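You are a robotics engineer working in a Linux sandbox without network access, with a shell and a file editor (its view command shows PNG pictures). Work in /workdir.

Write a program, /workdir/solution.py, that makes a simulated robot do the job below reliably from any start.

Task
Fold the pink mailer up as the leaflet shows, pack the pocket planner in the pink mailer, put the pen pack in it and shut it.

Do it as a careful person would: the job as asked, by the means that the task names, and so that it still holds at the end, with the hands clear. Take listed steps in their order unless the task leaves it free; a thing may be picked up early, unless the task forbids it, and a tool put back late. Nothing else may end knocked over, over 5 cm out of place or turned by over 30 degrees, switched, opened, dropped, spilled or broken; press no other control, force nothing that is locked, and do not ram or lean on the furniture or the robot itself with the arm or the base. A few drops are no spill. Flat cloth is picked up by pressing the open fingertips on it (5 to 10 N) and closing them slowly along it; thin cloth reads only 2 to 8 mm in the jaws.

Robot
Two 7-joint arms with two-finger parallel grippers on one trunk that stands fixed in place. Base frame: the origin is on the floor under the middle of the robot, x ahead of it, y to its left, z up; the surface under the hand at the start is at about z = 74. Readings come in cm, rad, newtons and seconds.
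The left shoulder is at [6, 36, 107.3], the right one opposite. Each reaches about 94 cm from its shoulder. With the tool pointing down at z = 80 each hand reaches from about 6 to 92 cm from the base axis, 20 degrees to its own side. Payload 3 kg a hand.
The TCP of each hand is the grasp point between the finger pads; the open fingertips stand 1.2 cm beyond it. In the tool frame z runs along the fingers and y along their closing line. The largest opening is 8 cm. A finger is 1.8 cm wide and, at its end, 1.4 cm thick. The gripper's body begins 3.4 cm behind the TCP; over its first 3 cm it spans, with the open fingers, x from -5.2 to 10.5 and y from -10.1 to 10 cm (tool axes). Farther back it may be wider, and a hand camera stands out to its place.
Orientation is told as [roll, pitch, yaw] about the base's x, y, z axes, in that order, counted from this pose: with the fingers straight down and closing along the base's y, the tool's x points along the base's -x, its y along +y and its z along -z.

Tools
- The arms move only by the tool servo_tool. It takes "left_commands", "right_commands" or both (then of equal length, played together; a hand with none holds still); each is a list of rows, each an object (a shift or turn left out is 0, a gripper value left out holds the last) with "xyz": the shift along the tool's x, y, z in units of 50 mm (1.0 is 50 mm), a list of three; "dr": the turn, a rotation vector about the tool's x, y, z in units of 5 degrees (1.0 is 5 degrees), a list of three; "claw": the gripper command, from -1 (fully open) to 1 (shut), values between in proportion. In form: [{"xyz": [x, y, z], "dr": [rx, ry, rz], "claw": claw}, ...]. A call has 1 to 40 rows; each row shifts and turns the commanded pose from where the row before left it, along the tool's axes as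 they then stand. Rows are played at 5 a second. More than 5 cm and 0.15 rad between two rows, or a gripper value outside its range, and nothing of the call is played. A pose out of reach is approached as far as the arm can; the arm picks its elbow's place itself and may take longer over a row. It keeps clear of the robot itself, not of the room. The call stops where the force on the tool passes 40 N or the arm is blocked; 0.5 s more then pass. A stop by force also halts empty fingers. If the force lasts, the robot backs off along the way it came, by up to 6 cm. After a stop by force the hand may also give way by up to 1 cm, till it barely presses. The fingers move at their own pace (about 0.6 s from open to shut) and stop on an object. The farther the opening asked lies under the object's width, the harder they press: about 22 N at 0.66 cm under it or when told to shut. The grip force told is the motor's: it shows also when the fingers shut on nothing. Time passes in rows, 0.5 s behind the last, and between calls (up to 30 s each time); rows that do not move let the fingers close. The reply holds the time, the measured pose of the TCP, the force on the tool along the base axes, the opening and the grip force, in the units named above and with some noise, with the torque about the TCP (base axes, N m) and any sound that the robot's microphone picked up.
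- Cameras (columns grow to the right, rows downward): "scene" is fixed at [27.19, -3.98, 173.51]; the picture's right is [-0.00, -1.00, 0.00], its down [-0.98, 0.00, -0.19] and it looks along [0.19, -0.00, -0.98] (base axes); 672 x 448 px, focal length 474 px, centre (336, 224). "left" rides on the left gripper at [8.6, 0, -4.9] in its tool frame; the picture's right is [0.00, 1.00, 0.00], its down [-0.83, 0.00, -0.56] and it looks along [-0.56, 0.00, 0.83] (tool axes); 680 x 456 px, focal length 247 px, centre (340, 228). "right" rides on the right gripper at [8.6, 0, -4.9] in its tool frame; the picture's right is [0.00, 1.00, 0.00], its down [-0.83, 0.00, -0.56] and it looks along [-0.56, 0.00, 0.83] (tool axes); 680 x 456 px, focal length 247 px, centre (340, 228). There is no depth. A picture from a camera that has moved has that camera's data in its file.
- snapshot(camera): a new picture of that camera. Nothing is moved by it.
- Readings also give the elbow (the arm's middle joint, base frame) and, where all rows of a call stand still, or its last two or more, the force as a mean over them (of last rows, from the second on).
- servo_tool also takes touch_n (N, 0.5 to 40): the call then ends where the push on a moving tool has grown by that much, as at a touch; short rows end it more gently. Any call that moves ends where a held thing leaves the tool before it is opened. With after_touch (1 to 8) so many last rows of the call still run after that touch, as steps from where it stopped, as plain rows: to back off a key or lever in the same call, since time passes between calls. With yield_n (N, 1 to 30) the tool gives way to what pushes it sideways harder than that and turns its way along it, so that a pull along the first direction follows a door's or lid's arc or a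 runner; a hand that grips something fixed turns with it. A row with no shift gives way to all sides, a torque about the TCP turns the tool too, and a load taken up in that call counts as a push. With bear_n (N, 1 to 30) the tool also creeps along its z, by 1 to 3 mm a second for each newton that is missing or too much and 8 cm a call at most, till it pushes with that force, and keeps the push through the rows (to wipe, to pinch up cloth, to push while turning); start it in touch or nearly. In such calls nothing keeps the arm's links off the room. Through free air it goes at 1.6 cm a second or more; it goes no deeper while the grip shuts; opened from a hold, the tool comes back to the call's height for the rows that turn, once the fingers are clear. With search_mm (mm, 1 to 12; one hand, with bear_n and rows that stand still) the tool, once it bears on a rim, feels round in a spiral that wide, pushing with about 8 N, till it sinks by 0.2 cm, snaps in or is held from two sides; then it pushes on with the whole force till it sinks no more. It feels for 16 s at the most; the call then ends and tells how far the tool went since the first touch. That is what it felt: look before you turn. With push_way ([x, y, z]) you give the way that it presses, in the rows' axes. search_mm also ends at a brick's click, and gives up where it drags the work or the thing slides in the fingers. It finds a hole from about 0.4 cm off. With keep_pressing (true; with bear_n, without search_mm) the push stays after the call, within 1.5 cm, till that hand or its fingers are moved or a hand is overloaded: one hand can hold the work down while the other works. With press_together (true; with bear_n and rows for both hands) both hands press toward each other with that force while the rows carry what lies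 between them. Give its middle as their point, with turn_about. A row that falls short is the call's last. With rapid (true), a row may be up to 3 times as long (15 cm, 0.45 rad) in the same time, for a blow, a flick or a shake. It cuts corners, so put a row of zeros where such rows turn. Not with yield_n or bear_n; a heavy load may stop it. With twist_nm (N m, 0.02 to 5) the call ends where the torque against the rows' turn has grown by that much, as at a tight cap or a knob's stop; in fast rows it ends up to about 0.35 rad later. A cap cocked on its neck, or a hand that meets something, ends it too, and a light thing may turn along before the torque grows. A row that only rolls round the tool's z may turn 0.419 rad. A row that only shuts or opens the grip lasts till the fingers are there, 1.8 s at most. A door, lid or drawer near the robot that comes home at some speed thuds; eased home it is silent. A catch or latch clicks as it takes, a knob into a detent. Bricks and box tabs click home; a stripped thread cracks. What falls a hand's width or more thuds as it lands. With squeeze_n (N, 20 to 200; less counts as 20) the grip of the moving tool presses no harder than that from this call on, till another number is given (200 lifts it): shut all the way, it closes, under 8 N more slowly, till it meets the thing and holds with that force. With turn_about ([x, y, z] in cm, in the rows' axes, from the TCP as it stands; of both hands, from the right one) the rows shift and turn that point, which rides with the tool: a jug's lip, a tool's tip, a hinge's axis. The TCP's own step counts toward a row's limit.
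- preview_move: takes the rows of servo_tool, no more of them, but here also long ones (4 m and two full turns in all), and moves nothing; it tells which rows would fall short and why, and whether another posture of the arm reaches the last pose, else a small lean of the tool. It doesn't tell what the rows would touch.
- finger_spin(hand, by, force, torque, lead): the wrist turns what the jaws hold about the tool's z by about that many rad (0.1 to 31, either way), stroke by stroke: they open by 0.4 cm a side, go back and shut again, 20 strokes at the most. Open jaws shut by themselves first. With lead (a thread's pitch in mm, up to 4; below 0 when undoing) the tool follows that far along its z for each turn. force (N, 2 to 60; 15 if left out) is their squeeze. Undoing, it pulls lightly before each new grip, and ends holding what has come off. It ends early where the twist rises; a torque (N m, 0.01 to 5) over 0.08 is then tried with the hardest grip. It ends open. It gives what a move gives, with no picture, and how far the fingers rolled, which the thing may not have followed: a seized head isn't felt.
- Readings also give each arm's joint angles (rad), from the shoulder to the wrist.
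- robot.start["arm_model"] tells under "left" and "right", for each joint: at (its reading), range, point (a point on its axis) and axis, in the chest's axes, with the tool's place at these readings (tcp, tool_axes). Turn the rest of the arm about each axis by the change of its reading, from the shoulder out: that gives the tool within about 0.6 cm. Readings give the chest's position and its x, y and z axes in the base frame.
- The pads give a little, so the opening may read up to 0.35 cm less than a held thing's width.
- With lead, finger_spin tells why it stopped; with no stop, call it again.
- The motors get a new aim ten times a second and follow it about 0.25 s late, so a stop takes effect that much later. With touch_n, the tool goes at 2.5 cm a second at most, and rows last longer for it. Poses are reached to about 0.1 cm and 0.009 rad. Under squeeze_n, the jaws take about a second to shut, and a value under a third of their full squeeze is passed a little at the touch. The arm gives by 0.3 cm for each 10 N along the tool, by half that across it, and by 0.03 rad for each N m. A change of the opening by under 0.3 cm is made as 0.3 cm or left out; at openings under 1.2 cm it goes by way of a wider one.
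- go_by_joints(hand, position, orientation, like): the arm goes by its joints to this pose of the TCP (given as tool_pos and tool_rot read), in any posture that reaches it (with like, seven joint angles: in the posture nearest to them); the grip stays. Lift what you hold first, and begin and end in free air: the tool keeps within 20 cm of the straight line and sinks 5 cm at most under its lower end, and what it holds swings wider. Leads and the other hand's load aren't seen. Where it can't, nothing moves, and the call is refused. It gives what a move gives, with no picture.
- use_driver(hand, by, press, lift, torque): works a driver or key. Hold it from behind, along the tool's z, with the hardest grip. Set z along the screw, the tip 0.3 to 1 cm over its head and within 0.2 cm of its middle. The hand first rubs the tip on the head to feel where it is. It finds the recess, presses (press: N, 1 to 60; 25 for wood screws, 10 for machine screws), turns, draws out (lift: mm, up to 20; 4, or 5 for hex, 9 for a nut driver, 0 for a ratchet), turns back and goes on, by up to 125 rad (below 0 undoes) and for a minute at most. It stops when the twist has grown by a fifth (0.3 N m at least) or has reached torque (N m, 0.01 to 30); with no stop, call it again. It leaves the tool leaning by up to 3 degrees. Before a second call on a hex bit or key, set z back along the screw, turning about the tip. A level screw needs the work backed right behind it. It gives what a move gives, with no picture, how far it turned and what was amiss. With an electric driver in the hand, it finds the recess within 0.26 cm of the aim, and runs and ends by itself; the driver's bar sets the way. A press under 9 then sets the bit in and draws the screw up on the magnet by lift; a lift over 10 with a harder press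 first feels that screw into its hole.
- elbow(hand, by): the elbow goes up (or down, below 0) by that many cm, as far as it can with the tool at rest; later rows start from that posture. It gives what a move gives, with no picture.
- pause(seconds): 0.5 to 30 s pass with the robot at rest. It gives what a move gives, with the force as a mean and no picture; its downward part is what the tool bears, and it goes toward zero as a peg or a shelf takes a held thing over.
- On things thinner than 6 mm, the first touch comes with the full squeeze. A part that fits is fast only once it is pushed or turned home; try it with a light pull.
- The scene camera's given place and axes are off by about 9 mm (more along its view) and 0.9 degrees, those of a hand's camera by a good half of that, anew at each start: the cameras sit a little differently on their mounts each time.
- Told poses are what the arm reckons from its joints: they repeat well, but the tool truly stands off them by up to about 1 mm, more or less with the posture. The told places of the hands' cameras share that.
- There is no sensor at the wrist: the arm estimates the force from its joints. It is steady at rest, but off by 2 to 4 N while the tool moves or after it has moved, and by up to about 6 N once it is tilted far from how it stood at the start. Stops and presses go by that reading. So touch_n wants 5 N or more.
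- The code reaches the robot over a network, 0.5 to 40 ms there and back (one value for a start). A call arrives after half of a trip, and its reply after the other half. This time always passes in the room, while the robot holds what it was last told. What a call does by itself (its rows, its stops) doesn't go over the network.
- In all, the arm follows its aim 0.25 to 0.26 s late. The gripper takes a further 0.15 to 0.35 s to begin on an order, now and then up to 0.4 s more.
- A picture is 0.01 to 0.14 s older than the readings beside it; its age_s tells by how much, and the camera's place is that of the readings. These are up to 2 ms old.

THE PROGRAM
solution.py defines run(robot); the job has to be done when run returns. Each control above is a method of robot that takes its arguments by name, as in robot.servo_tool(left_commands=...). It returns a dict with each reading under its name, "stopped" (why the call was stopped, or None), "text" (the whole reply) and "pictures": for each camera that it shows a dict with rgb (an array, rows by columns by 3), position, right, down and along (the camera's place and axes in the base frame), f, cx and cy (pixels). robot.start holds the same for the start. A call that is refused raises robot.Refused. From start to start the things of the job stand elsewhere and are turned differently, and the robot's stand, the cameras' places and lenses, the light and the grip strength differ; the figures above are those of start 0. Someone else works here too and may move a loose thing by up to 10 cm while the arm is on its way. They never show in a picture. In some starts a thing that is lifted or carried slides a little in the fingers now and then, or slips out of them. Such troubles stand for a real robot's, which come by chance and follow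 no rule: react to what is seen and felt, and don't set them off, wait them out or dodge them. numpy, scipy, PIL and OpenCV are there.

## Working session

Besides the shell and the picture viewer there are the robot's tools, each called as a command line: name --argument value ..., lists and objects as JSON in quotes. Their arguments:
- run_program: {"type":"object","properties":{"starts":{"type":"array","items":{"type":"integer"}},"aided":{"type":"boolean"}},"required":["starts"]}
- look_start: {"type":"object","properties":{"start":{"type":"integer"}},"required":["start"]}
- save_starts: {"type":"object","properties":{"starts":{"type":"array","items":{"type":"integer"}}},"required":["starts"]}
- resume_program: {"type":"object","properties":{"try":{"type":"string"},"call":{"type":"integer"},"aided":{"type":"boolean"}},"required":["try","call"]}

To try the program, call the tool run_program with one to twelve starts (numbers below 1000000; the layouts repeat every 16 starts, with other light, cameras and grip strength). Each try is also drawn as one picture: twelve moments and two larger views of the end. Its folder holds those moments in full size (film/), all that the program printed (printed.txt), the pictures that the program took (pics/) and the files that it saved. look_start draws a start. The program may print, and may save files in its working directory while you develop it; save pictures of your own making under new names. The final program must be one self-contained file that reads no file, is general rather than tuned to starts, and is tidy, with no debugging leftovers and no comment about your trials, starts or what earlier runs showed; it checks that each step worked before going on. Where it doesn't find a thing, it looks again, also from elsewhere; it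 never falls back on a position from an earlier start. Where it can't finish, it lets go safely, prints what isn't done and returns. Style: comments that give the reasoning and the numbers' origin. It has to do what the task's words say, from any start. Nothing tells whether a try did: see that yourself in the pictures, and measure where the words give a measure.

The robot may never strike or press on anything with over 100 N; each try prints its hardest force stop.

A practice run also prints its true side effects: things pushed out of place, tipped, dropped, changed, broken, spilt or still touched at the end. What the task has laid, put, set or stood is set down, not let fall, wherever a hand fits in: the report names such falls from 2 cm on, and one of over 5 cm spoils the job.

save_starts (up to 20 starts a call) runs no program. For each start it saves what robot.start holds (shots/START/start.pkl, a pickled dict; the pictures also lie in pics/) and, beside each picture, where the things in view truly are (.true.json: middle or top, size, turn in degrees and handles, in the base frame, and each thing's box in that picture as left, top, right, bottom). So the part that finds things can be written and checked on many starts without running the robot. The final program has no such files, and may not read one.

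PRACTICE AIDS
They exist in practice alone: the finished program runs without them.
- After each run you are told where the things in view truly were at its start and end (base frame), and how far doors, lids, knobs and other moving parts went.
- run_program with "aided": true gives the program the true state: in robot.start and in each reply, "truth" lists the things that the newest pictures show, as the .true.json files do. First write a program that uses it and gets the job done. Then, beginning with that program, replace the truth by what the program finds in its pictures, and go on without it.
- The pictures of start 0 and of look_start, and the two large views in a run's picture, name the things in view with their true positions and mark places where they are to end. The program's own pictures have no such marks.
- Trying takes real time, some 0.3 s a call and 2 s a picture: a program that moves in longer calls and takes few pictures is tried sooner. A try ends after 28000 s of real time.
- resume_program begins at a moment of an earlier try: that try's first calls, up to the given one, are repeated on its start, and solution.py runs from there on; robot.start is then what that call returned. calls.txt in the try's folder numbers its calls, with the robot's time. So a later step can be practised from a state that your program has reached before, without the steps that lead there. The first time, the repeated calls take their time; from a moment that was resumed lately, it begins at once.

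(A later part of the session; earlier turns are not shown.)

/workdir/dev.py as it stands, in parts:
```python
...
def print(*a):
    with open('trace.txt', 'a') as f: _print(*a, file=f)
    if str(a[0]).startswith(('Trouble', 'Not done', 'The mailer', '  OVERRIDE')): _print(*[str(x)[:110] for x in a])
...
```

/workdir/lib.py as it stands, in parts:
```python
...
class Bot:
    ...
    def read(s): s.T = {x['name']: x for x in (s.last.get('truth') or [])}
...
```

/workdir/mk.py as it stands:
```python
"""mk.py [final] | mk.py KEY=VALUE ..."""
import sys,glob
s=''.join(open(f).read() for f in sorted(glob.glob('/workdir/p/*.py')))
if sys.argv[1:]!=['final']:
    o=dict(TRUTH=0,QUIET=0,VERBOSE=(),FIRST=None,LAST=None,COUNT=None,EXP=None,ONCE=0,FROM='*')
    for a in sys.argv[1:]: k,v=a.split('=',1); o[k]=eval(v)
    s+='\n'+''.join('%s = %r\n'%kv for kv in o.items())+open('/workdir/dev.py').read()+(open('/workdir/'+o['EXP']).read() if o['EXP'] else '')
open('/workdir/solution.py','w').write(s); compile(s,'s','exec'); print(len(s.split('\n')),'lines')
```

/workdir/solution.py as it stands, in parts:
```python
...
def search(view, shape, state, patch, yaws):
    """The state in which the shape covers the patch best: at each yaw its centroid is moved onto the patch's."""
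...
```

View /workdir/v/a.png

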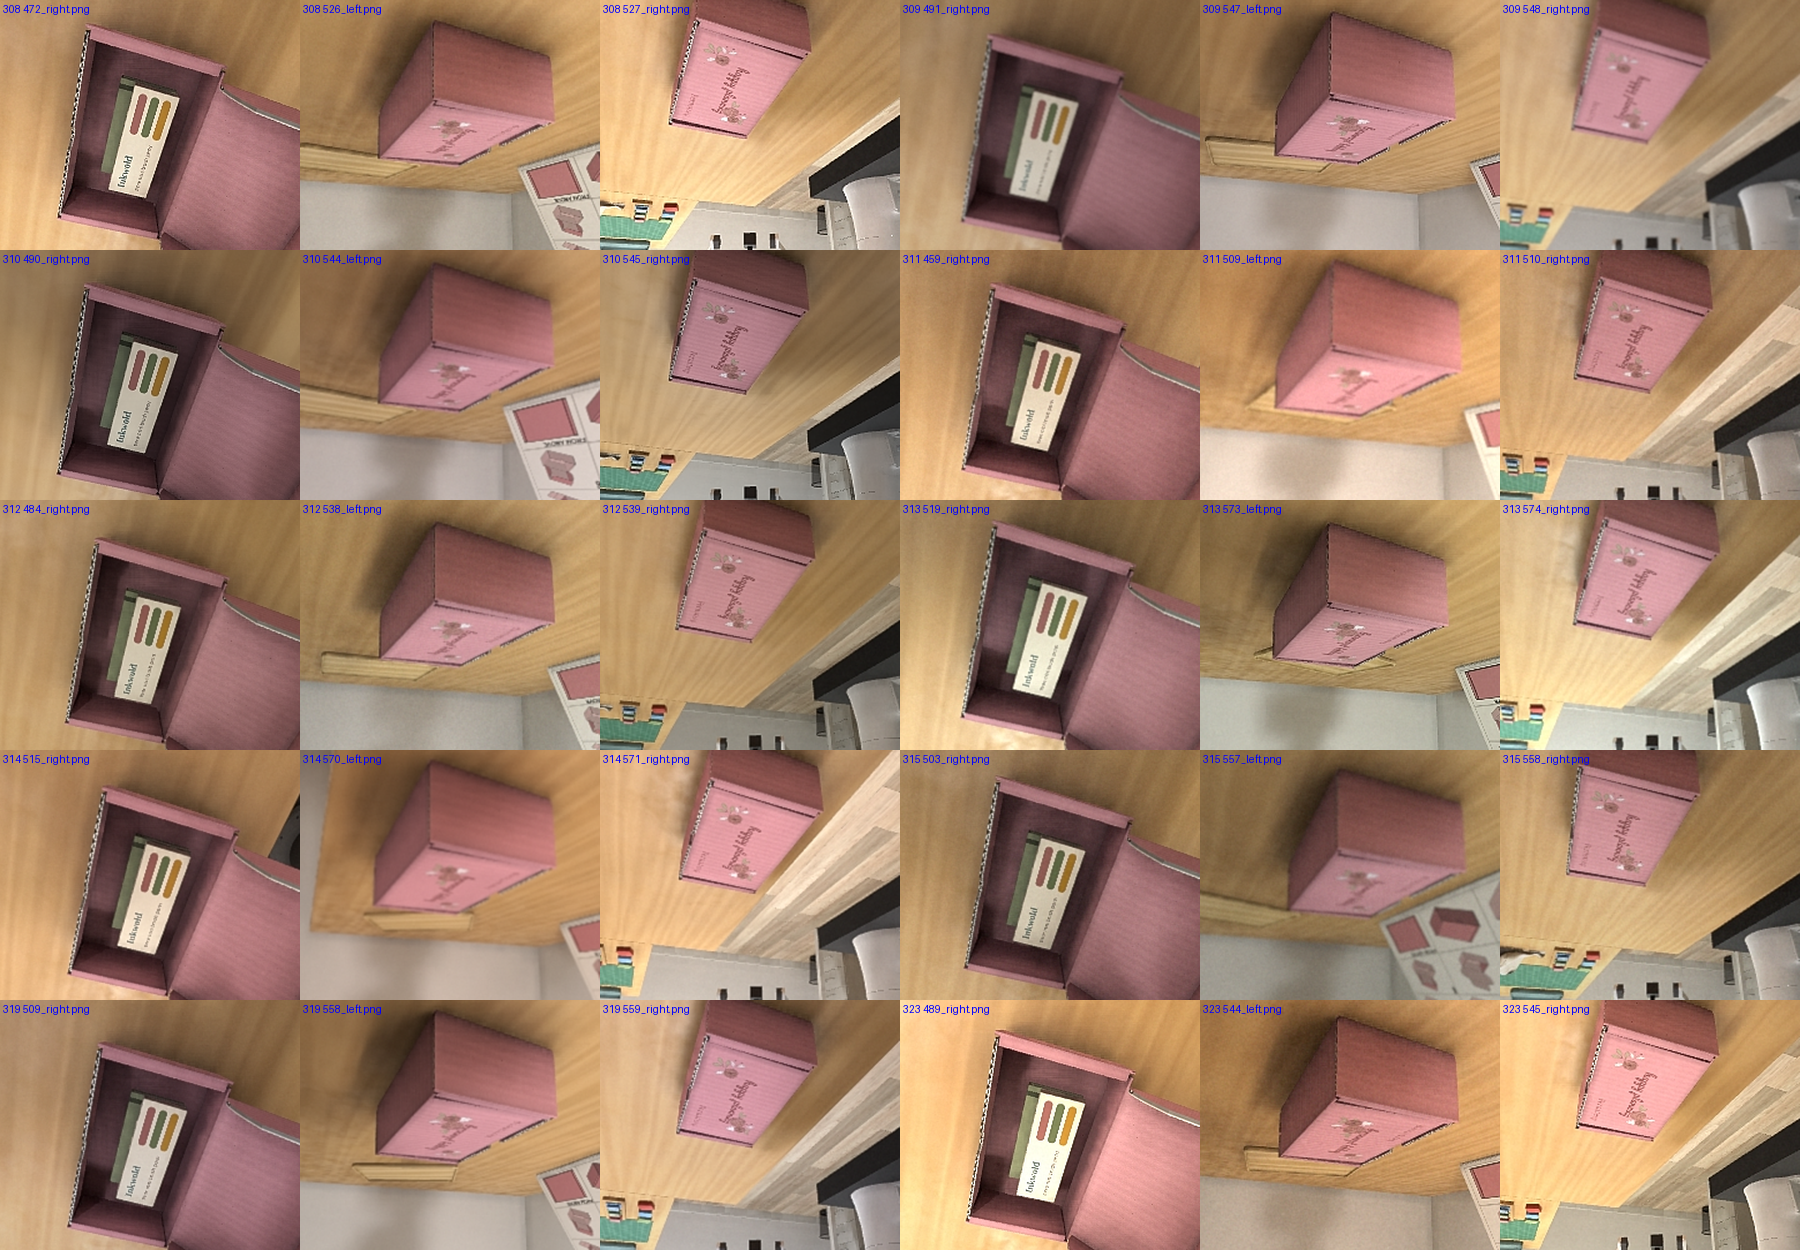

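```bash
cd /workdir && cp -r p p_126 && cp solution.py solution_126.py && python - <<'E'
import ast,re,collections
s=open('solution.py').read(); t=ast.parse(s)
names=collections.Counter(re.findall(r'[A-Za-z_]\w*',re.sub(r'#.*','',s)))
for n in ast.walk(t):
    if isinstance(n,(ast.FunctionDef,ast.ClassDef)) and names[n.name]<2 and not n.name.startswith('__'): print('unused def',n.name)
    if isinstance(n,ast.FunctionDef):
        used={x.id for x in ast.walk(n) if isinstance(x,ast.Name) and isinstance(x.ctx,ast.Load)}
        for x in ast.walk(n):
            if isinstance(x,ast.Name) and isinstance(x.ctx,ast.Store) and x.id not in used and x.id!='_': print('unused var',n.name,x.id)
        for a in n.args.args:
            if a.arg not in used and a.arg!='self': print('unused arg',n.name,a.arg)
for n in t.body:
    if isinstance(n,ast.Assign):
        for x in ast.walk(n):
            if isinstance(x,ast.Name) and isinstance(x.ctx,ast.Store) and names[x.id]<2: print('unused const',x.id)
print(max(len(l) for l in s.split('\n')), [l for l in s.split('\n') if re.search(r'truth|open\(|pickle|imwrite|\btrial|\btry \d|start \d|\bruns?\b.*#',l)])
E
head -20 solution.py; cat p/g_lid.py
```

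```text
unused def run
143 ["        trial = state | {'x': goal[0], 'y': goal[1], 'yaw': yaw}", '            shift = goal - centre(view.draw(shape, shape.corners(trial))[0] & view.clear)', "            trial = trial | {'x': trial['x'] + shift[0], 'y': trial['y'] + shift[1]}", '        tries.append(trial)', '    return max(tries, key=lambda trial: overlap(view, shape, trial, patch))']
import cv2
import numpy as np
from scipy import ndimage
from scipy.optimize import least_squares
from scipy.spatial.transform import Rotation

# ---------------------------------------------------------------- geometry
# Lengths are in cm and angles in degrees unless a name says otherwise.

TABLE = 74.0                    # height of the work top
HANDS = ('left', 'right')
DOWN = np.diag([-1., 1., -1.])  # the tool's axes where its orientation reads zero
TIP = 1.23                      # the fingertips stand this far beyond the TCP


class Trouble(Exception):
    """A step has not worked."""


def V(*values):


# ---------------------------------------------------------------- wings and tuck

def on_lid(lid, radius, off=0):
    """Point on the lid, off toward its outer face."""
    return V(0, END - radius * sin(lid) + off * cos(lid), RIM + radius * cos(lid) + off * sin(lid))


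def on_tuck(lid, tuck, radius, off=0):
    angle = lid + tuck
    return on_lid(lid, LID) + V(0, off * cos(angle) - radius * sin(angle), radius * cos(angle) + off * sin(angle))


def packing_site(bot):
    return on_table(site(bot, 21)[0], 5, PACK_YAW)


def set_for_packing(bot):
    """The box goes nearer to the tray, where the right hand has room on all sides of it."""
    take_hold(bot, 'left')
    bot.park('right')
    carry(bot, packing_site(bot).origin[:2], PACK_YAW)
    let_go(bot)


def find_box(bot, *panels):
    """Looks at the box. If it has been moved off its site, both hands take it between them and slide it back."""
    def both(frame, out, up=0):
        return {hand: [frame.side(OWN[hand])((SIDE + HALF + out, 0, 4 + up), axes(0, 25), 6, TOE)] for hand in HANDS}

    bot.look(*HANDS, panels=panels)
    goal = packing_site(bot)
    if np.linalg.norm(goal.origin - bot.box.origin) > 3.5 or abs(wrap(bot.state['yaw'] - PACK_YAW)) > 8:
        for hand, way in both(bot.box, 6, 12).items():
            bot.travel(hand, *way, out=True)
        bot.go(both(bot.box, 1.5))
        bot.go(both(bot.box, -.1), step=.5)
        bot.go(both(goal, -.1), step=1, turn=2)
        bot.go(both(goal, 1.5))
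        bot.go(both(goal, 6, 12))
        bot.state.update(x=goal.origin[0], y=goal.origin[1], yaw=PACK_YAW)
        bot.look(*HANDS, panels=panels)


def start_wings(bot):
    """Both hands pinch a wing. While one turns its wing in, the other one keeps the lid from giving way."""
    def at(hand, angle, gap=None, out=0):
        tool = Rz(-angle) @ axes(0, 45)
        return bot.side(hand)(V(WING_X + 3.4 * cos(angle), END - 3.4 * sin(angle), 12.3) - out * tool[:, 2], tool, gap)

    find_box(bot, 'lid', *WINGS)
    if min(map(bot.angle, WINGS)) > 45:
        return
    for hand in HANDS:
        bot.travel(hand, at(hand, 0, 4, 10), out=True)
    bot.confirm(*HANDS)
    bot.go({hand: [at(hand, 0)] for hand in HANDS})
    bot.go({hand: [at(hand, 0, 0)] for hand in HANDS}, hold=3)
    for hand, back in zip(HANDS, (45, 60)):     # the left hand makes room for the right one's turn
        check_board(bot, hand)
        bot.move(hand, *[at(hand, angle) for angle in span(0, 110, 7)])
        bot.pause(3)
        bot.move(hand, *[at(hand, angle) for angle in span(110, back, 7)])
    bot.move('left', *[at('left', angle) for angle in span(45, 60, 7)])
    bot.go({hand: [at(hand, 60, 2.5)] for hand in HANDS}, hold=2, loose=True)
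    bot.go({hand: [at(hand, 60, 2.5, 6), at(hand, 30, 2.5, 12)] for hand in HANDS})
    bot.state.update({wing: 60 for wing in WINGS})


def crease_wings(bot):
    """Each hand then closes on its wing and the lid's back, and so bends the wing far enough to stay a little past square.
    One that is 5 degrees short of it would land on the side wall when the lid comes down."""
    def squeezing(angle):
        radius = np.interp(angle, (80, 100, 120), (3.8, 3.2, 3.8))
        front = END - radius * sin(angle) + HALF * cos(angle) + np.interp(angle, (70, 100), (1.4, 0))
        rear = front + 4.2 if angle <= 100 else np.interp(angle, (100, 115), (6.4, 5.55))
        return V(WING_X + radius * cos(angle) + HALF * sin(angle) + .38, (front + rear) / 2, 11.5), rear - front

    def both(angles, shift=V(0, 0, 0)):
        return {hand: [bot.side(hand)(place + shift, axes(0, 65), gap) for place, gap in map(squeezing, angles)] for hand in HANDS}

    find_box(bot, 'lid', *WINGS)
    away = both([40], V(8, 0, 4))
    for hand in HANDS:
        bot.travel(hand, away[hand][0], out=True)
    bot.confirm(*HANDS)
    bot.go(both([40, *span(45, 100, 7)]))
    bot.go(both(span(103, 120, 3)), loose=True)
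    bot.go(both(span(123, 159, 3)), hold=2, loose=True)
    bot.pause(5)
    bot.go(both(span(154, 70, 4)), loose=True)
    bot.go(away)
    bot.state.update({wing: 94 for wing in WINGS})
    bot.look(*HANDS, panels=['lid', 'tuck', *WINGS])
    for wing in WINGS:
        expect(bot, wing, 85, 112)


WINGS = ('wing', 1), ('wing', -1)


def pinning(bot, up, out=0):
    """The left hand's lower finger edges on top of its side wall. It lies nearly level, so that the wing passes it."""
    return bot.box((SIDE - ROLL / 2 + out, 0, RIM + HALF + up), axes(180, 72, 0), 6.2, TOE)


def pin(bot):
    bot.travel('left', pinning(bot, 9, 9), out=True)
    bot.move('left', pinning(bot, 3))
    bot.press('left', lambda up: pinning(bot, up), 24)


def unpin(bot):
    bot.move('left', pinning(bot, 1.5), pinning(bot, 9, 9), step=2.5)


def fold_tuck(bot):
    """The right hand pinches the tuck and turns it in, while it takes the lid back. So the lid stays open for packing."""
    def at(lid, tuck, gap=None, out=0):
        return bot.side('right')(on_tuck(lid, tuck, 2.2 + out) + V(1.5, 0, 0), Rx(lid + tuck) @ axes(0), gap)

    find_box(bot, 'lid', 'tuck')
    first = bot.angle('lid'), bot.angle('tuck')
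    pin(bot)
    bot.travel('right', at(*first, 4, 8), out=True)
    bot.move('right', at(*first))
    pinch(bot, 'right')
    bot.move('right', *[at(*key) for key in blend([first, (-45, 50), (-90, 118)], 5)])
    bot.pause(3)
    bot.move('right', *[at(*key) for key in blend([(-90, 118), (-52, 68)], 5)])
    bot.move('right', at(-52, 68, 3), hold=2, loose=True)
    bot.move('right', at(-52, 68, 3, 9))
    unpin(bot)
    bot.state.update(lid=-51, tuck=66)
    bot.look(*HANDS, panels=['lid', 'tuck'])
    expect(bot, 'tuck', 50, 85)
    expect(bot, 'lid', -70, -35)


# ---------------------------------------------------------------- packing

class Packing:
    """How one item goes in. The hand is wider than the box, so it takes the item near one end, grip from its middle, and
    holds it in at place with this pitch and roll. The item is let go with its lowest corner just above its ground."""

    def __init__(self, item, grip, place, pitch, roll, ground):
        self.item, self.place, self.pitch, self.roll, self.ground = item, place, pitch, roll, ground
        self.spot = V(-grip, 0, .5 * sin(pitch) - .1)

    def holding(self, frame, shift=(0, 0, 0), gap=None):
        """The right hand's waypoint that has the item at this frame, shifted in the base's axes."""
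        return Frame(frame.origin + shift, frame.matrix)(self.spot, axes(180, self.pitch), gap)

    def is_held(self, bot):
        return abs(bot.gap('right') - self.item.size[1]) < .5 and bot.reading['right_grip_force'] > 5

    def check_grip(self, bot):
        if not self.is_held(bot):
            raise Trouble(f'the {self.item.name} is not in the hand')

    def is_in(self, bot):
        """Looks down into the box. What lies round it is blanked out, as glare on the table is as pale as the pen pack."""
        bot.travel('right', watch(bot.side('right'), (0, 0, 2), -15, 20, 30), out=True)
        view = bot.view('right')
        view.clear &= view.draw(MAILER, MAILER.corners(bot.state))[0]
        state = spot_item(view, self.item, TABLE + self.ground)
        return state and (np.abs(bot.box.local(self.item.frame(state).origin)[:2]) < (SIDE, END)).all()

    def lying(self, state):
        """The item's frame, turned so that the end to grip is the easier one."""
        if not state:
            raise Trouble(f'the {self.item.name} has moved')
        return min((self.item.frame(state | {'yaw': state['yaw'] + turn}) for turn in (0, 180)),
                   key=lambda frame: twist('right', self.holding(frame)))

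    def pick_up(self, bot):
        """Returns where the item lay. It is seen again from close above, as it may have been moved while the hand came."""
        lying = self.lying(bot.find_item(self.item))
        bot.travel('right', self.holding(lying, (0, 0, 12), min(8, self.item.size[1] + 2.4)))
        for number in range(4):
            before, lying = lying, self.lying(spot_item(bot.view('right'), self.item, TABLE + .35))
            if number and np.linalg.norm(lying.origin - before.origin) < .6:
                break
            bot.move('right', self.holding(lying, (0, 0, 5)))
        bot.move('right', self.holding(lying, (0, 0, 2.5)))
        bot.move('right', self.holding(lying), step=.4, touch_n=8)
        bot.move('right', self.holding(lying, gap=0), hold=4)
        return lying

    def put_back(self, bot, lying):
        """Lays the item down where it lay. If it droops, the tray turns it level again."""
        bot.move('right', bot.shifted('right', up=max(0, TABLE + 15 - bot.tip('right')[2])), loose=True)
        bot.move('right', self.holding(lying, (0, 0, 12)), step=2.5, loose=True)
        bot.move('right', self.holding(lying, (0, 0, .15)), step=.8, loose=True)

    def __call__(self, bot):
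        find_box(bot, 'lid')
        if self.is_in(bot):
            return
        lying = self.pick_up(bot)
        try:
            self.put_in(bot, lying)
        except Trouble:
            if self.is_held(bot):
                self.put_back(bot, lying)
            raise
        if not self.is_in(bot):
            raise Trouble(f'the {self.item.name} does not lie in the box')

    def put_in(self, bot, lying):
        def above(x, y, up, gap=None):
            return self.holding(bot.box.child(self.place, Ry(self.pitch) @ Rx(self.roll)), bot.box.matrix @ (x, y, up), gap)

        self.check_grip(bot)
        # It comes over the box's front corner, as the palm would meet the wing from the side.
        bot.move('right', self.holding(lying, (0, 0, 2)), self.holding(lying, (0, 0, 9)), above(-19, -5, 8), step=2.5)
        bot.look('left', panels=['lid'])
        self.check_grip(bot)
        matrix = bot.pose('right')[1] @ axes(180, self.pitch).T
        angle = droop(bot.view('right'), self.item, Frame(bot.tip('right') - matrix @ self.spot, matrix), self.spot)
        if angle > 16:      # the floor turns a slighter one back as the item comes down on it
            raise Trouble(f'the {self.item.name} has turned in the fingers')
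        up = 7.5 + 9 * sin(angle)
        bot.move('right', above(-17, -5, up), above(-1, -4, up), above(0, 0, up), above(0, 0, 5), step=2.5)
        bot.move('right', above(0, 0, 2), above(0, 0, 0), step=.8)
        bot.move('right', above(0, 0, 0, self.item.size[1] + .7), hold=4, loose=True)
        bot.move('right', above(0, 0, 3), above(-2, 0, 14), step=2)


# ---------------------------------------------------------------- shutting

def raise_lid(bot):
    """A finger behind the lid bends it forward, so that it rests leaning a little over the box."""
    def at(lid, up=0):
        place = on_lid(lid, 8.28, HALF) if lid > 0 else on_lid(lid, LID) + V(0, HALF, -np.interp(lid, (-50, 0), (1.2, 2.2)))
        return bot.side('right')(place + V(3, 0, up), axes(-90, np.interp(lid, (-30, -10), (-12, 0))), 0, -TOE)

    find_box(bot, 'lid', 'tuck')
    if bot.angle('lid') > -20:      # a wing has caught on a side wall
        crease_wings(bot)
    first = bot.angle('lid') - 17
    pin(bot)
    bot.travel('right', at(first, 12), out=True)
    bot.move('right', *[at(lid) for lid in span(first, 0, 7.5)])
    bot.move('right', *[at(lid) for lid in span(6, 62, 7)], touch_n=14)
    bot.pause(3)
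    bot.move('right', *[at(lid) for lid in span(62, 10, 7.5)], at(10, 7), bot.side('right')((8, -8, 22), axes(-90)))
    unpin(bot)
    bot.state['lid'] = 22
    bot.look(*HANDS, panels=['lid', 'tuck'])
    expect(bot, 'lid', 10, 50)


def shut(bot):
    """The right hand comes down astride lid and tuck. Its front finger bends the tuck under and steers it in behind the
    front wall; its rear finger then presses the lid home. The left hand backs the box against the push."""
    def backing(out, up=0):
        return bot.box((2.6, END + HALF + out, 5.1 + up), axes(90, 38), 8, TOE)

    def steering(lid, tuck, up=0):
        place = on_tuck(lid, tuck, np.interp(tuck, (90, 115), (4, 3.2)) if lid < 55 else 3.2, HALF)
        below = (on_lid(lid, 0, HALF) - place) @ V(0, cos(lid), sin(lid))
        tilt = max(4, np.degrees(np.arcsin(min(1, below / gap))) - lid)     # keeps the rear finger above the lid
        return bot.side('right')(place + V(2.5, 0, up), Rx(tilt) @ axes(0), gap, V(0, gap / 2, 0))

    def pressing(lid, radius, up=0):
        tool = Rx(np.interp(lid, (68, 80), (3, 0))) @ axes(0)
        return bot.side('right')(on_lid(lid, radius, HALF) + V(2.5, 0, up), tool, None, V(0, -gap / 2, 0))

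    find_box(bot, 'lid', 'tuck')
    gap, lid, tuck = 5.5, bot.angle('lid'), bot.angle('tuck')
    bot.travel('left', backing(4, 12), out=True)
    bot.move('left', backing(1.5))
    bot.move('left', backing(0), step=.6)
    if lid > 66 and tuck > 80:      # the tuck is in already
        bot.travel('right', pressing(lid, 8.6, 8)[:2] + (gap,), out=True)
        bot.move('right', pressing(lid, 8.6, 1))
    else:
        bot.travel('right', steering(lid, tuck, 8), out=True)
        bot.move('right', steering(lid, tuck, 2))
        keys = [(lid, tuck - 6), (lid, tuck), *[(max(lid, angle), bend) for angle, bend in ((36, 80), (40, 90), (45, 105), (52, 117))]]
        bot.move('right', *[steering(*key) for key in blend(keys, 4)], hold=2)
        bot.move('right', *[steering(*key) for key in blend([(52, 117), (62, 115), (68, 107)], 2)])
        bot.move('right', pressing(68, 5.5), pressing(72, 8.6), step=1, turn=4.6)
    bot.move('right', *[pressing(angle, 8.6) for angle in span(max(74, min(lid, 86)), 92, 3)], hold=2)
    bot.pause(5)
    bot.move('right', pressing(90, 8.6, 1), pressing(90, 8.6, 2), pressing(90, 14, 12))
    bot.move('left', backing(2), backing(4, 10))
    bot.state.update(lid=90, tuck=90)
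    bot.look(*HANDS, panels=['lid', 'tuck'])
    expect(bot, 'lid', 86, 100)
    expect(bot, 'tuck', 80, 135)
```

```bash
cd /workdir && grep -n "guess" p/c_vision.py | head; sed -i 's/\btrial\b/candidate/g; s/\btries\b/candidates/g' p/c_vision.py && python mk.py final && diff solution.py solution_126.py
```

```text
1507 lines
398c398
<     goal, candidates = centre(patch), []
---
>     goal, tries = centre(patch), []
400c400
<         candidate = state | {'x': goal[0], 'y': goal[1], 'yaw': yaw}
---
>         trial = state | {'x': goal[0], 'y': goal[1], 'yaw': yaw}
402,405c402,405
<             shift = goal - centre(view.draw(shape, shape.corners(candidate))[0] & view.clear)
<             candidate = candidate | {'x': candidate['x'] + shift[0], 'y': candidate['y'] + shift[1]}
<         candidates.append(candidate)
<     return max(candidates, key=lambda candidate: overlap(view, shape, candidate, patch))
---
>             shift = goal - centre(view.draw(shape, shape.corners(trial))[0] & view.clear)
>             trial = trial | {'x': trial['x'] + shift[0], 'y': trial['y'] + shift[1]}
>         tries.append(trial)
>     return max(tries, key=lambda trial: overlap(view, shape, trial, patch))
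```

run_program --starts '[51200,73121,9042,420003,31764,88005,640006,17607,250008,4409,777610,60811]'

```text
start 51200: the program ran to its end; ended at 854 s after 479 calls; force stops 1, the hardest at 40 N; side effects: none; picture: runs/127_start51200/film.png
truly, at the start (base frame, cm): pink mailer middle [50.2, 11.2, 74.1], turned 143.0 degrees; pocket planner middle [39.5, -23.7, 75.2], turned -91.0 degrees; pink mailer inside top [49.9, 10.8, 74.3], turned 143.0 degrees; pen pack middle [49.3, -24.3, 75.2], turned -96.0 degrees; pink mailer front wall middle [55.2, 17.8, 74.1], turned to 0.0 degrees (shut 90.0, open 0.0); pink mailer right front ear middle [46.5, 24.3, 74.1], turned to -0.0 degrees (shut 90.0, open 0.0); pink mailer left front ear middle [63.8, 11.1, 74.1], turned to -0.0 degrees (shut 90.0, open 0.0); pink mailer right outer wall middle [40.8, 18.3, 74.1], turned to -0.0 degrees (shut 90.0, open 0.0); order tray middle [44.3, -24.0, 74.5], turned -93.0 degrees; pink mailer left outer wall middle [59.5, 4.0, 74.1], turned to -0.0 degrees (shut 90.0, open 0.0); pink mailer right wall top middle [38.2, 20.3, 74.1], turned to 0.0 degrees (shut 90.0, open 0.0); pink mailer back wall middle [45.1, 4.5, 74.1], turned to -0.0 degrees (shut 90.0, open 0.0); pink mailer left wall top middle [62.2, 2.0, 74.1], turned to 0.0 degrees (shut 90.0, open 0.0); pink mailer right inner wall middle [35.6, 22.3, 74.1], turned to 0.0 degrees (shut 90.0, open 0.0); pink mailer right back ear middle [36.6, 11.2, 74.1], turned to 0.0 degrees (shut 90.0, open 0.0); pink mailer left back ear middle [53.8, -2.0, 74.1], turned to 0.0 degrees (shut 90.0, open 0.0)
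truly, at the end (base frame, cm): pink mailer middle [52.5, 5.0, 74.1], turned 93.0 degrees; order tray middle [44.3, -24.0, 74.5], turned -93.0 degrees; pink mailer left wall top middle [52.9, -3.5, 80.1], turned to 88.3 degrees (shut 90.0, open 0.0); pink mailer left outer wall middle [52.9, -3.8, 77.1], turned to 89.5 degrees (shut 90.0, open 0.0); pink mailer left lid wing middle [52.8, -2.5, 77.8], turned to 93.9 degrees (shut 90.0, open 0.0); pink mailer left inner wall middle [52.9, -3.1, 77.2], turned to 91.0 degrees (shut 90.0, open 0.0); pink mailer right wall top middle [52.0, 13.5, 80.0], turned to 94.8 degrees (shut 90.0, open 0.0); pink mailer right outer wall middle [52.0, 13.8, 77.1], turned to 89.6 degrees (shut 90.0, open 0.0); pink mailer lid middle [52.4, 5.0, 79.9], turned to 90.6 degrees (shut 90.0, open 0.0); pink mailer right inner wall middle [52.0, 13.1, 77.1], turned to 84.9 degrees (shut 90.0, open 0.0); pink mailer right lid wing middle [52.0, 12.6, 77.7], turned to 93.6 degrees (shut 90.0, open 0.0); pink mailer back wall middle [47.1, 4.7, 77.1], turned to 91.0 degrees (shut 90.0, open 0.0)
truly, parts that move: pink mailer front wall turns from 90 (shut) to 0 (open) degrees: 0 at the start, -20.2 to 144 on the way, 89.4 at the end; pink mailer right front ear turns from 90 (shut) to 0 (open) degrees: -0 at the start, -16.4 to 159.7 on the way, 89.5 at the end; pink mailer left front ear turns from 90 (shut) to 0 (open) degrees: -0 at the start, -16.4 to 159.8 on the way, 89.5 at the end; pink mailer right outer wall turns from 90 (shut) to 0 (open) degrees: -0 at the start, -1.3 to 90.4 on the way, 89.6 at the end; pink mailer left outer wall turns from 90 (shut) to 0 (open) degrees: -0 at the start, -0.4 to 90.4 on the way, 89.5 at the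 end; pink mailer right wall top turns from 90 (shut) to 0 (open) degrees: 0 at the start, 0 to 95.3 on the way, 94.8 at the end; pink mailer back wall turns from 90 (shut) to 0 (open) degrees: -0 at the start, -0 to 146.8 on the way, 91 at the end; pink mailer left wall top turns from 90 (shut) to 0 (open) degrees: 0 at the start, -0.4 to 99.4 on the way, 88.3 at the end
The mailer is folded, packed and shut.

start 73121: the program ran to its end; ended at 888 s after 497 calls; force stops 2, the hardest at 41 N; side effects: none; picture: runs/127_start73121/film.png
truly, at the start (base frame, cm): pink mailer middle [54.0, 7.7, 74.1], turned 6.0 degrees; pocket planner middle [54.4, -24.8, 75.2], turned -108.0 degrees; pink mailer inside top [54.0, 8.1, 74.3], turned 6.0 degrees; pen pack middle [63.6, -28.1, 75.2], turned -113.0 degrees; order tray middle [58.9, -26.4, 74.5], turned -110.0 degrees; pink mailer right back ear middle [63.9, 17.1, 74.1], turned to 0.0 degrees (shut 90.0, open 0.0); pink mailer back wall middle [53.1, 16.1, 74.1], turned to -0.0 degrees (shut 90.0, open 0.0); pink mailer right outer wall middle [65.8, 9.1, 74.1], turned to -0.0 degrees (shut 90.0, open 0.0); pink mailer right wall top middle [69.0, 9.4, 74.1], turned to 0.0 degrees (shut 90.0, open 0.0); pink mailer left front ear middle [44.1, -1.6, 74.1], turned to -0.0 degrees (shut 90.0, open 0.0); pink mailer right lid wing middle [62.0, 25.3, 74.1], turned to 0.0 degrees (shut 90.0, open 0.0); pink mailer right inner wall middle [72.2, 9.8, 74.1], turned to 0.0 degrees (shut 90.0, open 0.0); pink mailer right front ear middle [65.7, 0.8, 74.1], turned to -0.0 degrees (shut 90.0, open 0.0); pink mailer lid middle [52.2, 24.2, 74.1], turned to -0.0 degrees (shut 90.0, open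 0.0); pink mailer front wall middle [54.9, -0.5, 74.1], turned to 0.0 degrees (shut 90.0, open 0.0); pink mailer left back ear middle [42.3, 14.7, 74.1], turned to 0.0 degrees (shut 90.0, open 0.0)
truly, at the end (base frame, cm): order tray middle [58.9, -26.4, 74.5], turned -110.0 degrees; pink mailer left wall top middle [54.6, -3.8, 80.1], turned to 88.5 degrees (shut 90.0, open 0.0); pink mailer left outer wall middle [54.6, -4.2, 77.1], turned to 89.5 degrees (shut 90.0, open 0.0); pink mailer left inner wall middle [54.6, -3.4, 77.2], turned to 90.8 degrees (shut 90.0, open 0.0); pink mailer left lid wing middle [54.6, -2.8, 77.7], turned to 94.9 degrees (shut 90.0, open 0.0); pink mailer right wall top middle [54.4, 13.2, 80.1], turned to 90.3 degrees (shut 90.0, open 0.0); pink mailer right outer wall middle [54.4, 13.6, 77.1], turned to 89.5 degrees (shut 90.0, open 0.0); pink mailer lid middle [54.5, 4.7, 79.9], turned to 90.7 degrees (shut 90.0, open 0.0); pink mailer right inner wall middle [54.4, 12.8, 77.1], turned to 89.0 degrees (shut 90.0, open 0.0); pink mailer right lid wing middle [54.3, 12.3, 77.7], turned to 92.4 degrees (shut 90.0, open 0.0); pink mailer back wall middle [49.2, 4.6, 77.1], turned to 91.2 degrees (shut 90.0, open 0.0)
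truly, parts that move: pink mailer right back ear turns from 90 (shut) to 0 (open) degrees: 0 at the start, -24.5 to 155.9 on the way, 89.5 at the end; pink mailer back wall turns from 90 (shut) to 0 (open) degrees: -0 at the start, -0 to 146.8 on the way, 91.2 at the end; pink mailer right outer wall turns from 90 (shut) to 0 (open) degrees: -0 at the start, -1.5 to 90.3 on the way, 89.5 at the end; pink mailer right wall top turns from 90 (shut) to 0 (open) degrees: 0 at the start, 0 to 95.4 on the way, 90.3 at the end; pink mailer left front ear turns from 90 (shut) to 0 (open) degrees: -0 at the start, -16.4 to 160.5 on the way, 89.5 at the end; pink mailer right lid wing turns from 90 (shut) to 0 (open) degrees: 0 at the start, 0 to 157.5 on the way, 92.4 at the end; pink mailer right inner wall turns from 90 (shut) to 0 (open) degrees: 0 at the start, 0 to 100.2 on the way, 89 at the end; pink mailer right front ear turns from 90 (shut) to 0 (open) degrees: -0 at the start, -16.4 to 157.3 on the way, 89.5 at the end
The mailer is folded, packed and shut.

start 9042: the program ran to its end; ended at 861 s after 479 calls; force stops 2, the hardest at 40 N; side effects: none; picture: runs/127_start9042/film.png
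truly, at the start (base frame, cm): pink mailer middle [44.0, 10.1, 74.1], turned -131.0 degrees; pocket planner middle [46.1, -23.1, 75.2], turned -120.0 degrees; pink mailer inside top [44.3, 9.8, 74.3], turned -131.0 degrees; pen pack middle [54.4, -28.3, 75.2], turned -125.0 degrees; order tray middle [50.2, -25.7, 74.5], turned -122.0 degrees; pink mailer left back ear middle [57.3, 12.8, 74.1], turned to 0.0 degrees (shut 90.0, open 0.0); pink mailer left lid wing middle [62.9, 6.4, 74.1], turned to 0.0 degrees (shut 90.0, open 0.0); pink mailer left outer wall middle [51.8, 18.9, 74.1], turned to -0.0 degrees (shut 90.0, open 0.0); pink mailer left wall top middle [54.0, 21.4, 74.1], turned to 0.0 degrees (shut 90.0, open 0.0); pink mailer left inner wall middle [56.1, 23.8, 74.1], turned to 0.0 degrees (shut 90.0, open 0.0); pink mailer back wall middle [50.3, 4.5, 74.1], turned to -0.0 degrees (shut 90.0, open 0.0); pink mailer lid middle [56.4, -0.9, 74.1], turned to -0.0 degrees (shut 90.0, open 0.0); pink mailer right lid wing middle [49.9, -8.3, 74.1], turned to 0.0 degrees (shut 90.0, open 0.0); pink mailer left front ear middle [45.0, 23.6, 74.1], turned to -0.0 degrees (shut 90.0, open 0.0); pink mailer tuck flap middle [62.2, -6.1, 74.1], turned to -0.0 degrees (shut 90.0, open 0.0); pink mailer front wall middle [37.8, 15.6, 74.1], turned to 0.0 degrees (shut 90.0, open 0.0)
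truly, at the end (base frame, cm): pink mailer middle [54.3, 5.7, 74.1], turned 92.0 degrees; order tray middle [50.2, -25.7, 74.5], turned -122.0 degrees; pink mailer left wall top middle [54.6, -2.9, 80.1], turned to 88.8 degrees (shut 90.0, open 0.0); pink mailer left outer wall middle [54.6, -3.2, 77.1], turned to 89.5 degrees (shut 90.0, open 0.0); pink mailer left lid wing middle [54.5, -2.0, 77.7], turned to 92.1 degrees (shut 90.0, open 0.0); pink mailer left inner wall middle [54.6, -2.5, 77.2], turned to 90.5 degrees (shut 90.0, open 0.0); pink mailer right wall top middle [54.0, 14.2, 80.1], turned to 89.6 degrees (shut 90.0, open 0.0); pink mailer right outer wall middle [54.0, 14.5, 77.1], turned to 89.5 degrees (shut 90.0, open 0.0); pink mailer right inner wall middle [54.1, 13.8, 77.2], turned to 89.7 degrees (shut 90.0, open 0.0); pink mailer right lid wing middle [54.0, 13.2, 77.7], turned to 94.0 degrees (shut 90.0, open 0.0); pink mailer lid middle [54.3, 5.7, 79.9], turned to 90.7 degrees (shut 90.0, open 0.0)
truly, parts that move: pink mailer left back ear turns from 90 (shut) to 0 (open) degrees: 0 at the start, -23.2 to 158.3 on the way, 89.5 at the end; pink mailer left lid wing turns from 90 (shut) to 0 (open) degrees: 0 at the start, -0.6 to 156.9 on the way, 92.1 at the end; pink mailer left outer wall turns from 90 (shut) to 0 (open) degrees: -0 at the start, -0.6 to 90.4 on the way, 89.5 at the end; pink mailer left wall top turns from 90 (shut) to 0 (open) degrees: 0 at the start, -0.4 to 99.5 on the way, 88.8 at the end; pink mailer left inner wall turns from 90 (shut) to 0 (open) degrees: 0 at the start, 0 to 108.9 on the way, 90.5 at the end; pink mailer back wall turns from 90 (shut) to 0 (open) degrees: -0 at the start, -0 to 146.3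 on the way, 91.1 at the end; pink mailer lid turns from 90 (shut) to 0 (open) degrees: -0 at the start, -89 to 90.7 on the way, 90.7 at the end; pink mailer right lid wing turns from 90 (shut) to 0 (open) degrees: 0 at the start, 0 to 160.1 on the way, 94 at the end
The mailer is folded, packed and shut.

start 420003: the program ran to its end; ended at 888 s after 501 calls; force stops 3, the hardest at 44 N; side effects: none; picture: runs/127_start420003/film.png
truly, at the start (base frame, cm): pink mailer middle [60.9, 18.0, 74.1], turned 40.0 degrees; pocket planner middle [55.7, -27.4, 75.2], turned -76.0 degrees; pink mailer inside top [60.7, 18.4, 74.3], turned 40.0 degrees; pen pack middle [65.3, -25.4, 75.2], turned -81.0 degrees; order tray middle [60.4, -26.4, 74.5], turned -78.0 degrees; pink mailer left back ear middle [47.3, 17.5, 74.1], turned to 0.0 degrees (shut 90.0, open 0.0); pink mailer left outer wall middle [51.8, 10.5, 74.1], turned to -0.0 degrees (shut 90.0, open 0.0); pink mailer left wall top middle [49.3, 8.4, 74.1], turned to 0.0 degrees (shut 90.0, open 0.0); pink mailer back wall middle [55.6, 24.5, 74.1], turned to -0.0 degrees (shut 90.0, open 0.0); pink mailer left inner wall middle [46.8, 6.4, 74.1], turned to 0.0 degrees (shut 90.0, open 0.0); pink mailer left lid wing middle [42.8, 24.6, 74.1], turned to 0.0 degrees (shut 90.0, open 0.0); pink mailer left front ear middle [57.8, 4.8, 74.1], turned to -0.0 degrees (shut 90.0, open 0.0); pink mailer lid middle [50.4, 30.8, 74.1], turned to -0.0 degrees (shut 90.0, open 0.0); pink mailer front wall middle [66.2, 11.6, 74.1], turned to 0.0 degrees (shut 90.0, open 0.0); pink mailer right back ear middle [64.1, 31.3, 74.1], turned to 0.0 degrees (shut 90.0, open 0.0); pink mailer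 tuck flap middle [45.4, 36.8, 74.1], turned to -0.0 degrees (shut 90.0, open 0.0)
truly, at the end (base frame, cm): order tray middle [60.4, -26.4, 74.5], turned -78.0 degrees; pink mailer left wall top middle [54.1, -3.1, 80.1], turned to 86.9 degrees (shut 90.0, open 0.0); pink mailer left outer wall middle [54.1, -3.4, 77.1], turned to 89.5 degrees (shut 90.0, open 0.0); pink mailer left inner wall middle [54.1, -2.7, 77.2], turned to 92.4 degrees (shut 90.0, open 0.0); pink mailer left lid wing middle [54.0, -2.1, 77.7], turned to 94.4 degrees (shut 90.0, open 0.0); pink mailer right wall top middle [54.3, 14.0, 80.0], turned to 94.4 degrees (shut 90.0, open 0.0); pink mailer right outer wall middle [54.3, 14.3, 77.1], turned to 89.6 degrees (shut 90.0, open 0.0); pink mailer right inner wall middle [54.3, 13.6, 77.1], turned to 84.9 degrees (shut 90.0, open 0.0); pink mailer right lid wing middle [54.1, 13.1, 77.7], turned to 92.4 degrees (shut 90.0, open 0.0); pink mailer lid middle [54.1, 5.4, 79.8], turned to 91.4 degrees (shut 90.0, open 0.0)
truly, parts that move: pink mailer left back ear turns from 90 (shut) to 0 (open) degrees: 0 at the start, -18.3 to 158.9 on the way, 89.5 at the end; pink mailer left outer wall turns from 90 (shut) to 0 (open) degrees: -0 at the start, -0.4 to 90.4 on the way, 89.5 at the end; pink mailer left wall top turns from 90 (shut) to 0 (open) degrees: 0 at the start, -0.4 to 99.7 on the way, 86.9 at the end; pink mailer back wall turns from 90 (shut) to 0 (open) degrees: -0 at the start, -0 to 144.4 on the way, 90.9 at the end; pink mailer left inner wall turns from 90 (shut) to 0 (open) degrees: 0 at the start, 0 to 109.2 on the way, 92.4 at the end; pink mailer left lid wing turns from 90 (shut) to 0 (open) degrees: 0 at the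 start, -0.5 to 161.4 on the way, 94.4 at the end; pink mailer left front ear turns from 90 (shut) to 0 (open) degrees: -0 at the start, -17.8 to 158.3 on the way, 89.5 at the end; pink mailer lid turns from 90 (shut) to 0 (open) degrees: -0 at the start, -88.4 to 91.5 on the way, 91.4 at the end
The mailer is folded, packed and shut.

start 31764: the program ran to its end; ended at 840 s after 460 calls; force stops 2, the hardest at 40 N; side effects: none; picture: runs/127_start31764/film.png
truly, at the start (base frame, cm): pink mailer middle [53.8, 14.5, 74.1], turned -131.0 degrees; pocket planner middle [44.9, -30.8, 75.2], turned -99.0 degrees; pink mailer inside top [54.1, 14.2, 74.3], turned -131.0 degrees; pen pack middle [54.5, -32.6, 75.2], turned -104.0 degrees; pink mailer left outer wall middle [61.6, 23.3, 74.1], turned to -0.0 degrees (shut 90.0, open 0.0); pink mailer front wall middle [47.6, 20.0, 74.1], turned to 0.0 degrees (shut 90.0, open 0.0); pink mailer left front ear middle [54.8, 28.0, 74.1], turned to -0.0 degrees (shut 90.0, open 0.0); pink mailer left wall top middle [63.8, 25.8, 74.1], turned to 0.0 degrees (shut 90.0, open 0.0); pink mailer back wall middle [60.1, 8.9, 74.1], turned to -0.0 degrees (shut 90.0, open 0.0); pink mailer left back ear middle [67.2, 17.2, 74.1], turned to 0.0 degrees (shut 90.0, open 0.0); pink mailer left inner wall middle [65.9, 28.2, 74.1], turned to 0.0 degrees (shut 90.0, open 0.0); pink mailer right outer wall middle [46.0, 5.6, 74.1], turned to -0.0 degrees (shut 90.0, open 0.0); pink mailer right front ear middle [40.5, 11.7, 74.1], turned to -0.0 degrees (shut 90.0, open 0.0); pink mailer right back ear middle [52.8, 0.9, 74.1], turned to 0.0 degrees (shut 90.0, open 0.0); pink mailer lid middle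 [66.2, 3.5, 74.1], turned to -0.0 degrees (shut 90.0, open 0.0); pink mailer left lid wing middle [72.8, 10.9, 74.1], turned to 0.0 degrees (shut 90.0, open 0.0)
truly, at the end (base frame, cm): order tray middle [49.6, -31.6, 74.5], turned -101.0 degrees; pink mailer left wall top middle [54.3, -4.2, 80.1], turned to 89.2 degrees (shut 90.0, open 0.0); pink mailer left outer wall middle [54.3, -4.5, 77.1], turned to 89.5 degrees (shut 90.0, open 0.0); pink mailer left inner wall middle [54.3, -3.8, 77.2], turned to 90.1 degrees (shut 90.0, open 0.0); pink mailer left lid wing middle [54.3, -3.2, 77.7], turned to 94.9 degrees (shut 90.0, open 0.0); pink mailer right wall top middle [54.8, 12.9, 80.1], turned to 89.5 degrees (shut 90.0, open 0.0); pink mailer lid middle [54.5, 4.4, 79.8], turned to 91.3 degrees (shut 90.0, open 0.0); pink mailer right outer wall middle [54.8, 13.2, 77.1], turned to 89.5 degrees (shut 90.0, open 0.0); pink mailer back wall middle [49.2, 4.5, 77.1], turned to 91.1 degrees (shut 90.0, open 0.0); pink mailer right inner wall middle [54.8, 12.5, 77.2], turned to 89.8 degrees (shut 90.0, open 0.0); pink mailer right lid wing middle [54.7, 12.0, 77.7], turned to 91.6 degrees (shut 90.0, open 0.0)
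truly, parts that move: pink mailer left outer wall turns from 90 (shut) to 0 (open) degrees: -0 at the start, -0.5 to 90.4 on the way, 89.5 at the end; pink mailer front wall turns from 90 (shut) to 0 (open) degrees: 0 at the start, -19.4 to 145 on the way, 89.3 at the end; pink mailer left front ear turns from 90 (shut) to 0 (open) degrees: -0 at the start, -18.7 to 157.6 on the way, 89.5 at the end; pink mailer left wall top turns from 90 (shut) to 0 (open) degrees: 0 at the start, -0.4 to 99.3 on the way, 89.2 at the end; pink mailer back wall turns from 90 (shut) to 0 (open) degrees: -0 at the start, -0 to 145.1 on the way, 91.1 at the end; pink mailer left back ear turns from 90 (shut) to 0 (open) degrees: 0 at the start, -19.9 to 159.5 on the way, 89.5 at the end; pink mailer left inner wall turns from 90 (shut) to 0 (open) degrees: 0 at the start, 0 to 108.2 on the way, 90.1 at the end; pink mailer right outer wall turns from 90 (shut) to 0 (open) degrees: -0 at the start, -1.5 to 90.4 on the way, 89.5 at the end
The mailer is folded, packed and shut.

start 88005: the program ran to its end; ended at 892 s after 499 calls; force stops 2, the hardest at 41 N; side effects: none; picture: runs/127_start88005/film.png
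truly, at the start (base frame, cm): pink mailer middle [49.0, 5.9, 74.1], turned 23.0 degrees; pocket planner middle [49.8, -25.6, 75.2], turned -81.0 degrees; pink mailer inside top [48.9, 6.2, 74.3], turned 23.0 degrees; pen pack middle [59.5, -24.4, 75.2], turned -86.0 degrees; pink mailer right inner wall middle [65.9, 13.1, 74.1], turned to 0.0 degrees (shut 90.0, open 0.0); pink mailer right wall top middle [62.9, 11.8, 74.1], turned to 0.0 degrees (shut 90.0, open 0.0); pink mailer right back ear middle [55.8, 17.7, 74.1], turned to 0.0 degrees (shut 90.0, open 0.0); pink mailer right outer wall middle [59.9, 10.5, 74.1], turned to -0.0 degrees (shut 90.0, open 0.0); order tray middle [54.6, -25.0, 74.5], turned -83.0 degrees; pink mailer right lid wing middle [51.5, 25.0, 74.1], turned to 0.0 degrees (shut 90.0, open 0.0); pink mailer right front ear middle [62.3, 2.6, 74.1], turned to -0.0 degrees (shut 90.0, open 0.0); pink mailer back wall middle [45.7, 13.6, 74.1], turned to -0.0 degrees (shut 90.0, open 0.0); pink mailer lid middle [42.5, 21.1, 74.1], turned to -0.0 degrees (shut 90.0, open 0.0); pink mailer front wall middle [52.3, -1.8, 74.1], turned to 0.0 degrees (shut 90.0, open 0.0); pink mailer tuck flap middle [39.4, 28.3, 74.1], turned to -0.0 degrees (shut 90.0, open 0.0); pink mailer left front ear middle [42.3, -6.0, 74.1], turned to -0.0 degrees (shut 90.0, open 0.0)
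truly, at the end (base frame, cm): order tray middle [54.6, -25.0, 74.5], turned -83.0 degrees; pink mailer left wall top middle [54.4, -3.8, 80.1], turned to 88.1 degrees (shut 90.0, open 0.0); pink mailer left outer wall middle [54.4, -4.2, 77.1], turned to 89.5 degrees (shut 90.0, open 0.0); pink mailer left inner wall middle [54.4, -3.4, 77.2], turned to 91.2 degrees (shut 90.0, open 0.0); pink mailer left lid wing middle [54.3, -2.8, 77.7], turned to 94.1 degrees (shut 90.0, open 0.0); pink mailer right wall top middle [54.5, 13.2, 80.1], turned to 90.0 degrees (shut 90.0, open 0.0); pink mailer right outer wall middle [54.5, 13.6, 77.1], turned to 89.5 degrees (shut 90.0, open 0.0); pink mailer lid middle [54.4, 4.7, 79.8], turned to 91.4 degrees (shut 90.0, open 0.0); pink mailer right inner wall middle [54.5, 12.8, 77.2], turned to 89.3 degrees (shut 90.0, open 0.0); pink mailer right lid wing middle [54.4, 12.3, 77.7], turned to 92.7 degrees (shut 90.0, open 0.0); pink mailer back wall middle [49.1, 4.7, 77.1], turned to 91.2 degrees (shut 90.0, open 0.0)
truly, parts that move: pink mailer right inner wall turns from 90 (shut) to 0 (open) degrees: 0 at the start, 0 to 103.2 on the way, 89.3 at the end; pink mailer right wall top turns from 90 (shut) to 0 (open) degrees: 0 at the start, 0 to 92.7 on the way, 90 at the end; pink mailer right back ear turns from 90 (shut) to 0 (open) degrees: 0 at the start, -23.2 to 155.5 on the way, 89.5 at the end; pink mailer right outer wall turns from 90 (shut) to 0 (open) degrees: -0 at the start, -1.6 to 90.4 on the way, 89.5 at the end; pink mailer right lid wing turns from 90 (shut) to 0 (open) degrees: 0 at the start, -0.2 to 158.1 on the way, 92.7 at the end; pink mailer right front ear turns from 90 (shut) to 0 (open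) degrees: -0 at the start, -17.2 to 158.3 on the way, 89.5 at the end; pink mailer back wall turns from 90 (shut) to 0 (open) degrees: -0 at the start, -0 to 146.3 on the way, 91.2 at the end; pink mailer lid turns from 90 (shut) to 0 (open) degrees: -0 at the start, -88.2 to 91.4 on the way, 91.4 at the end
The mailer is folded, packed and shut.

start 640006: the program ran to its end; ended at 1025 s after 572 calls; force stops 0; side effects: none; picture: runs/127_start640006/film.png
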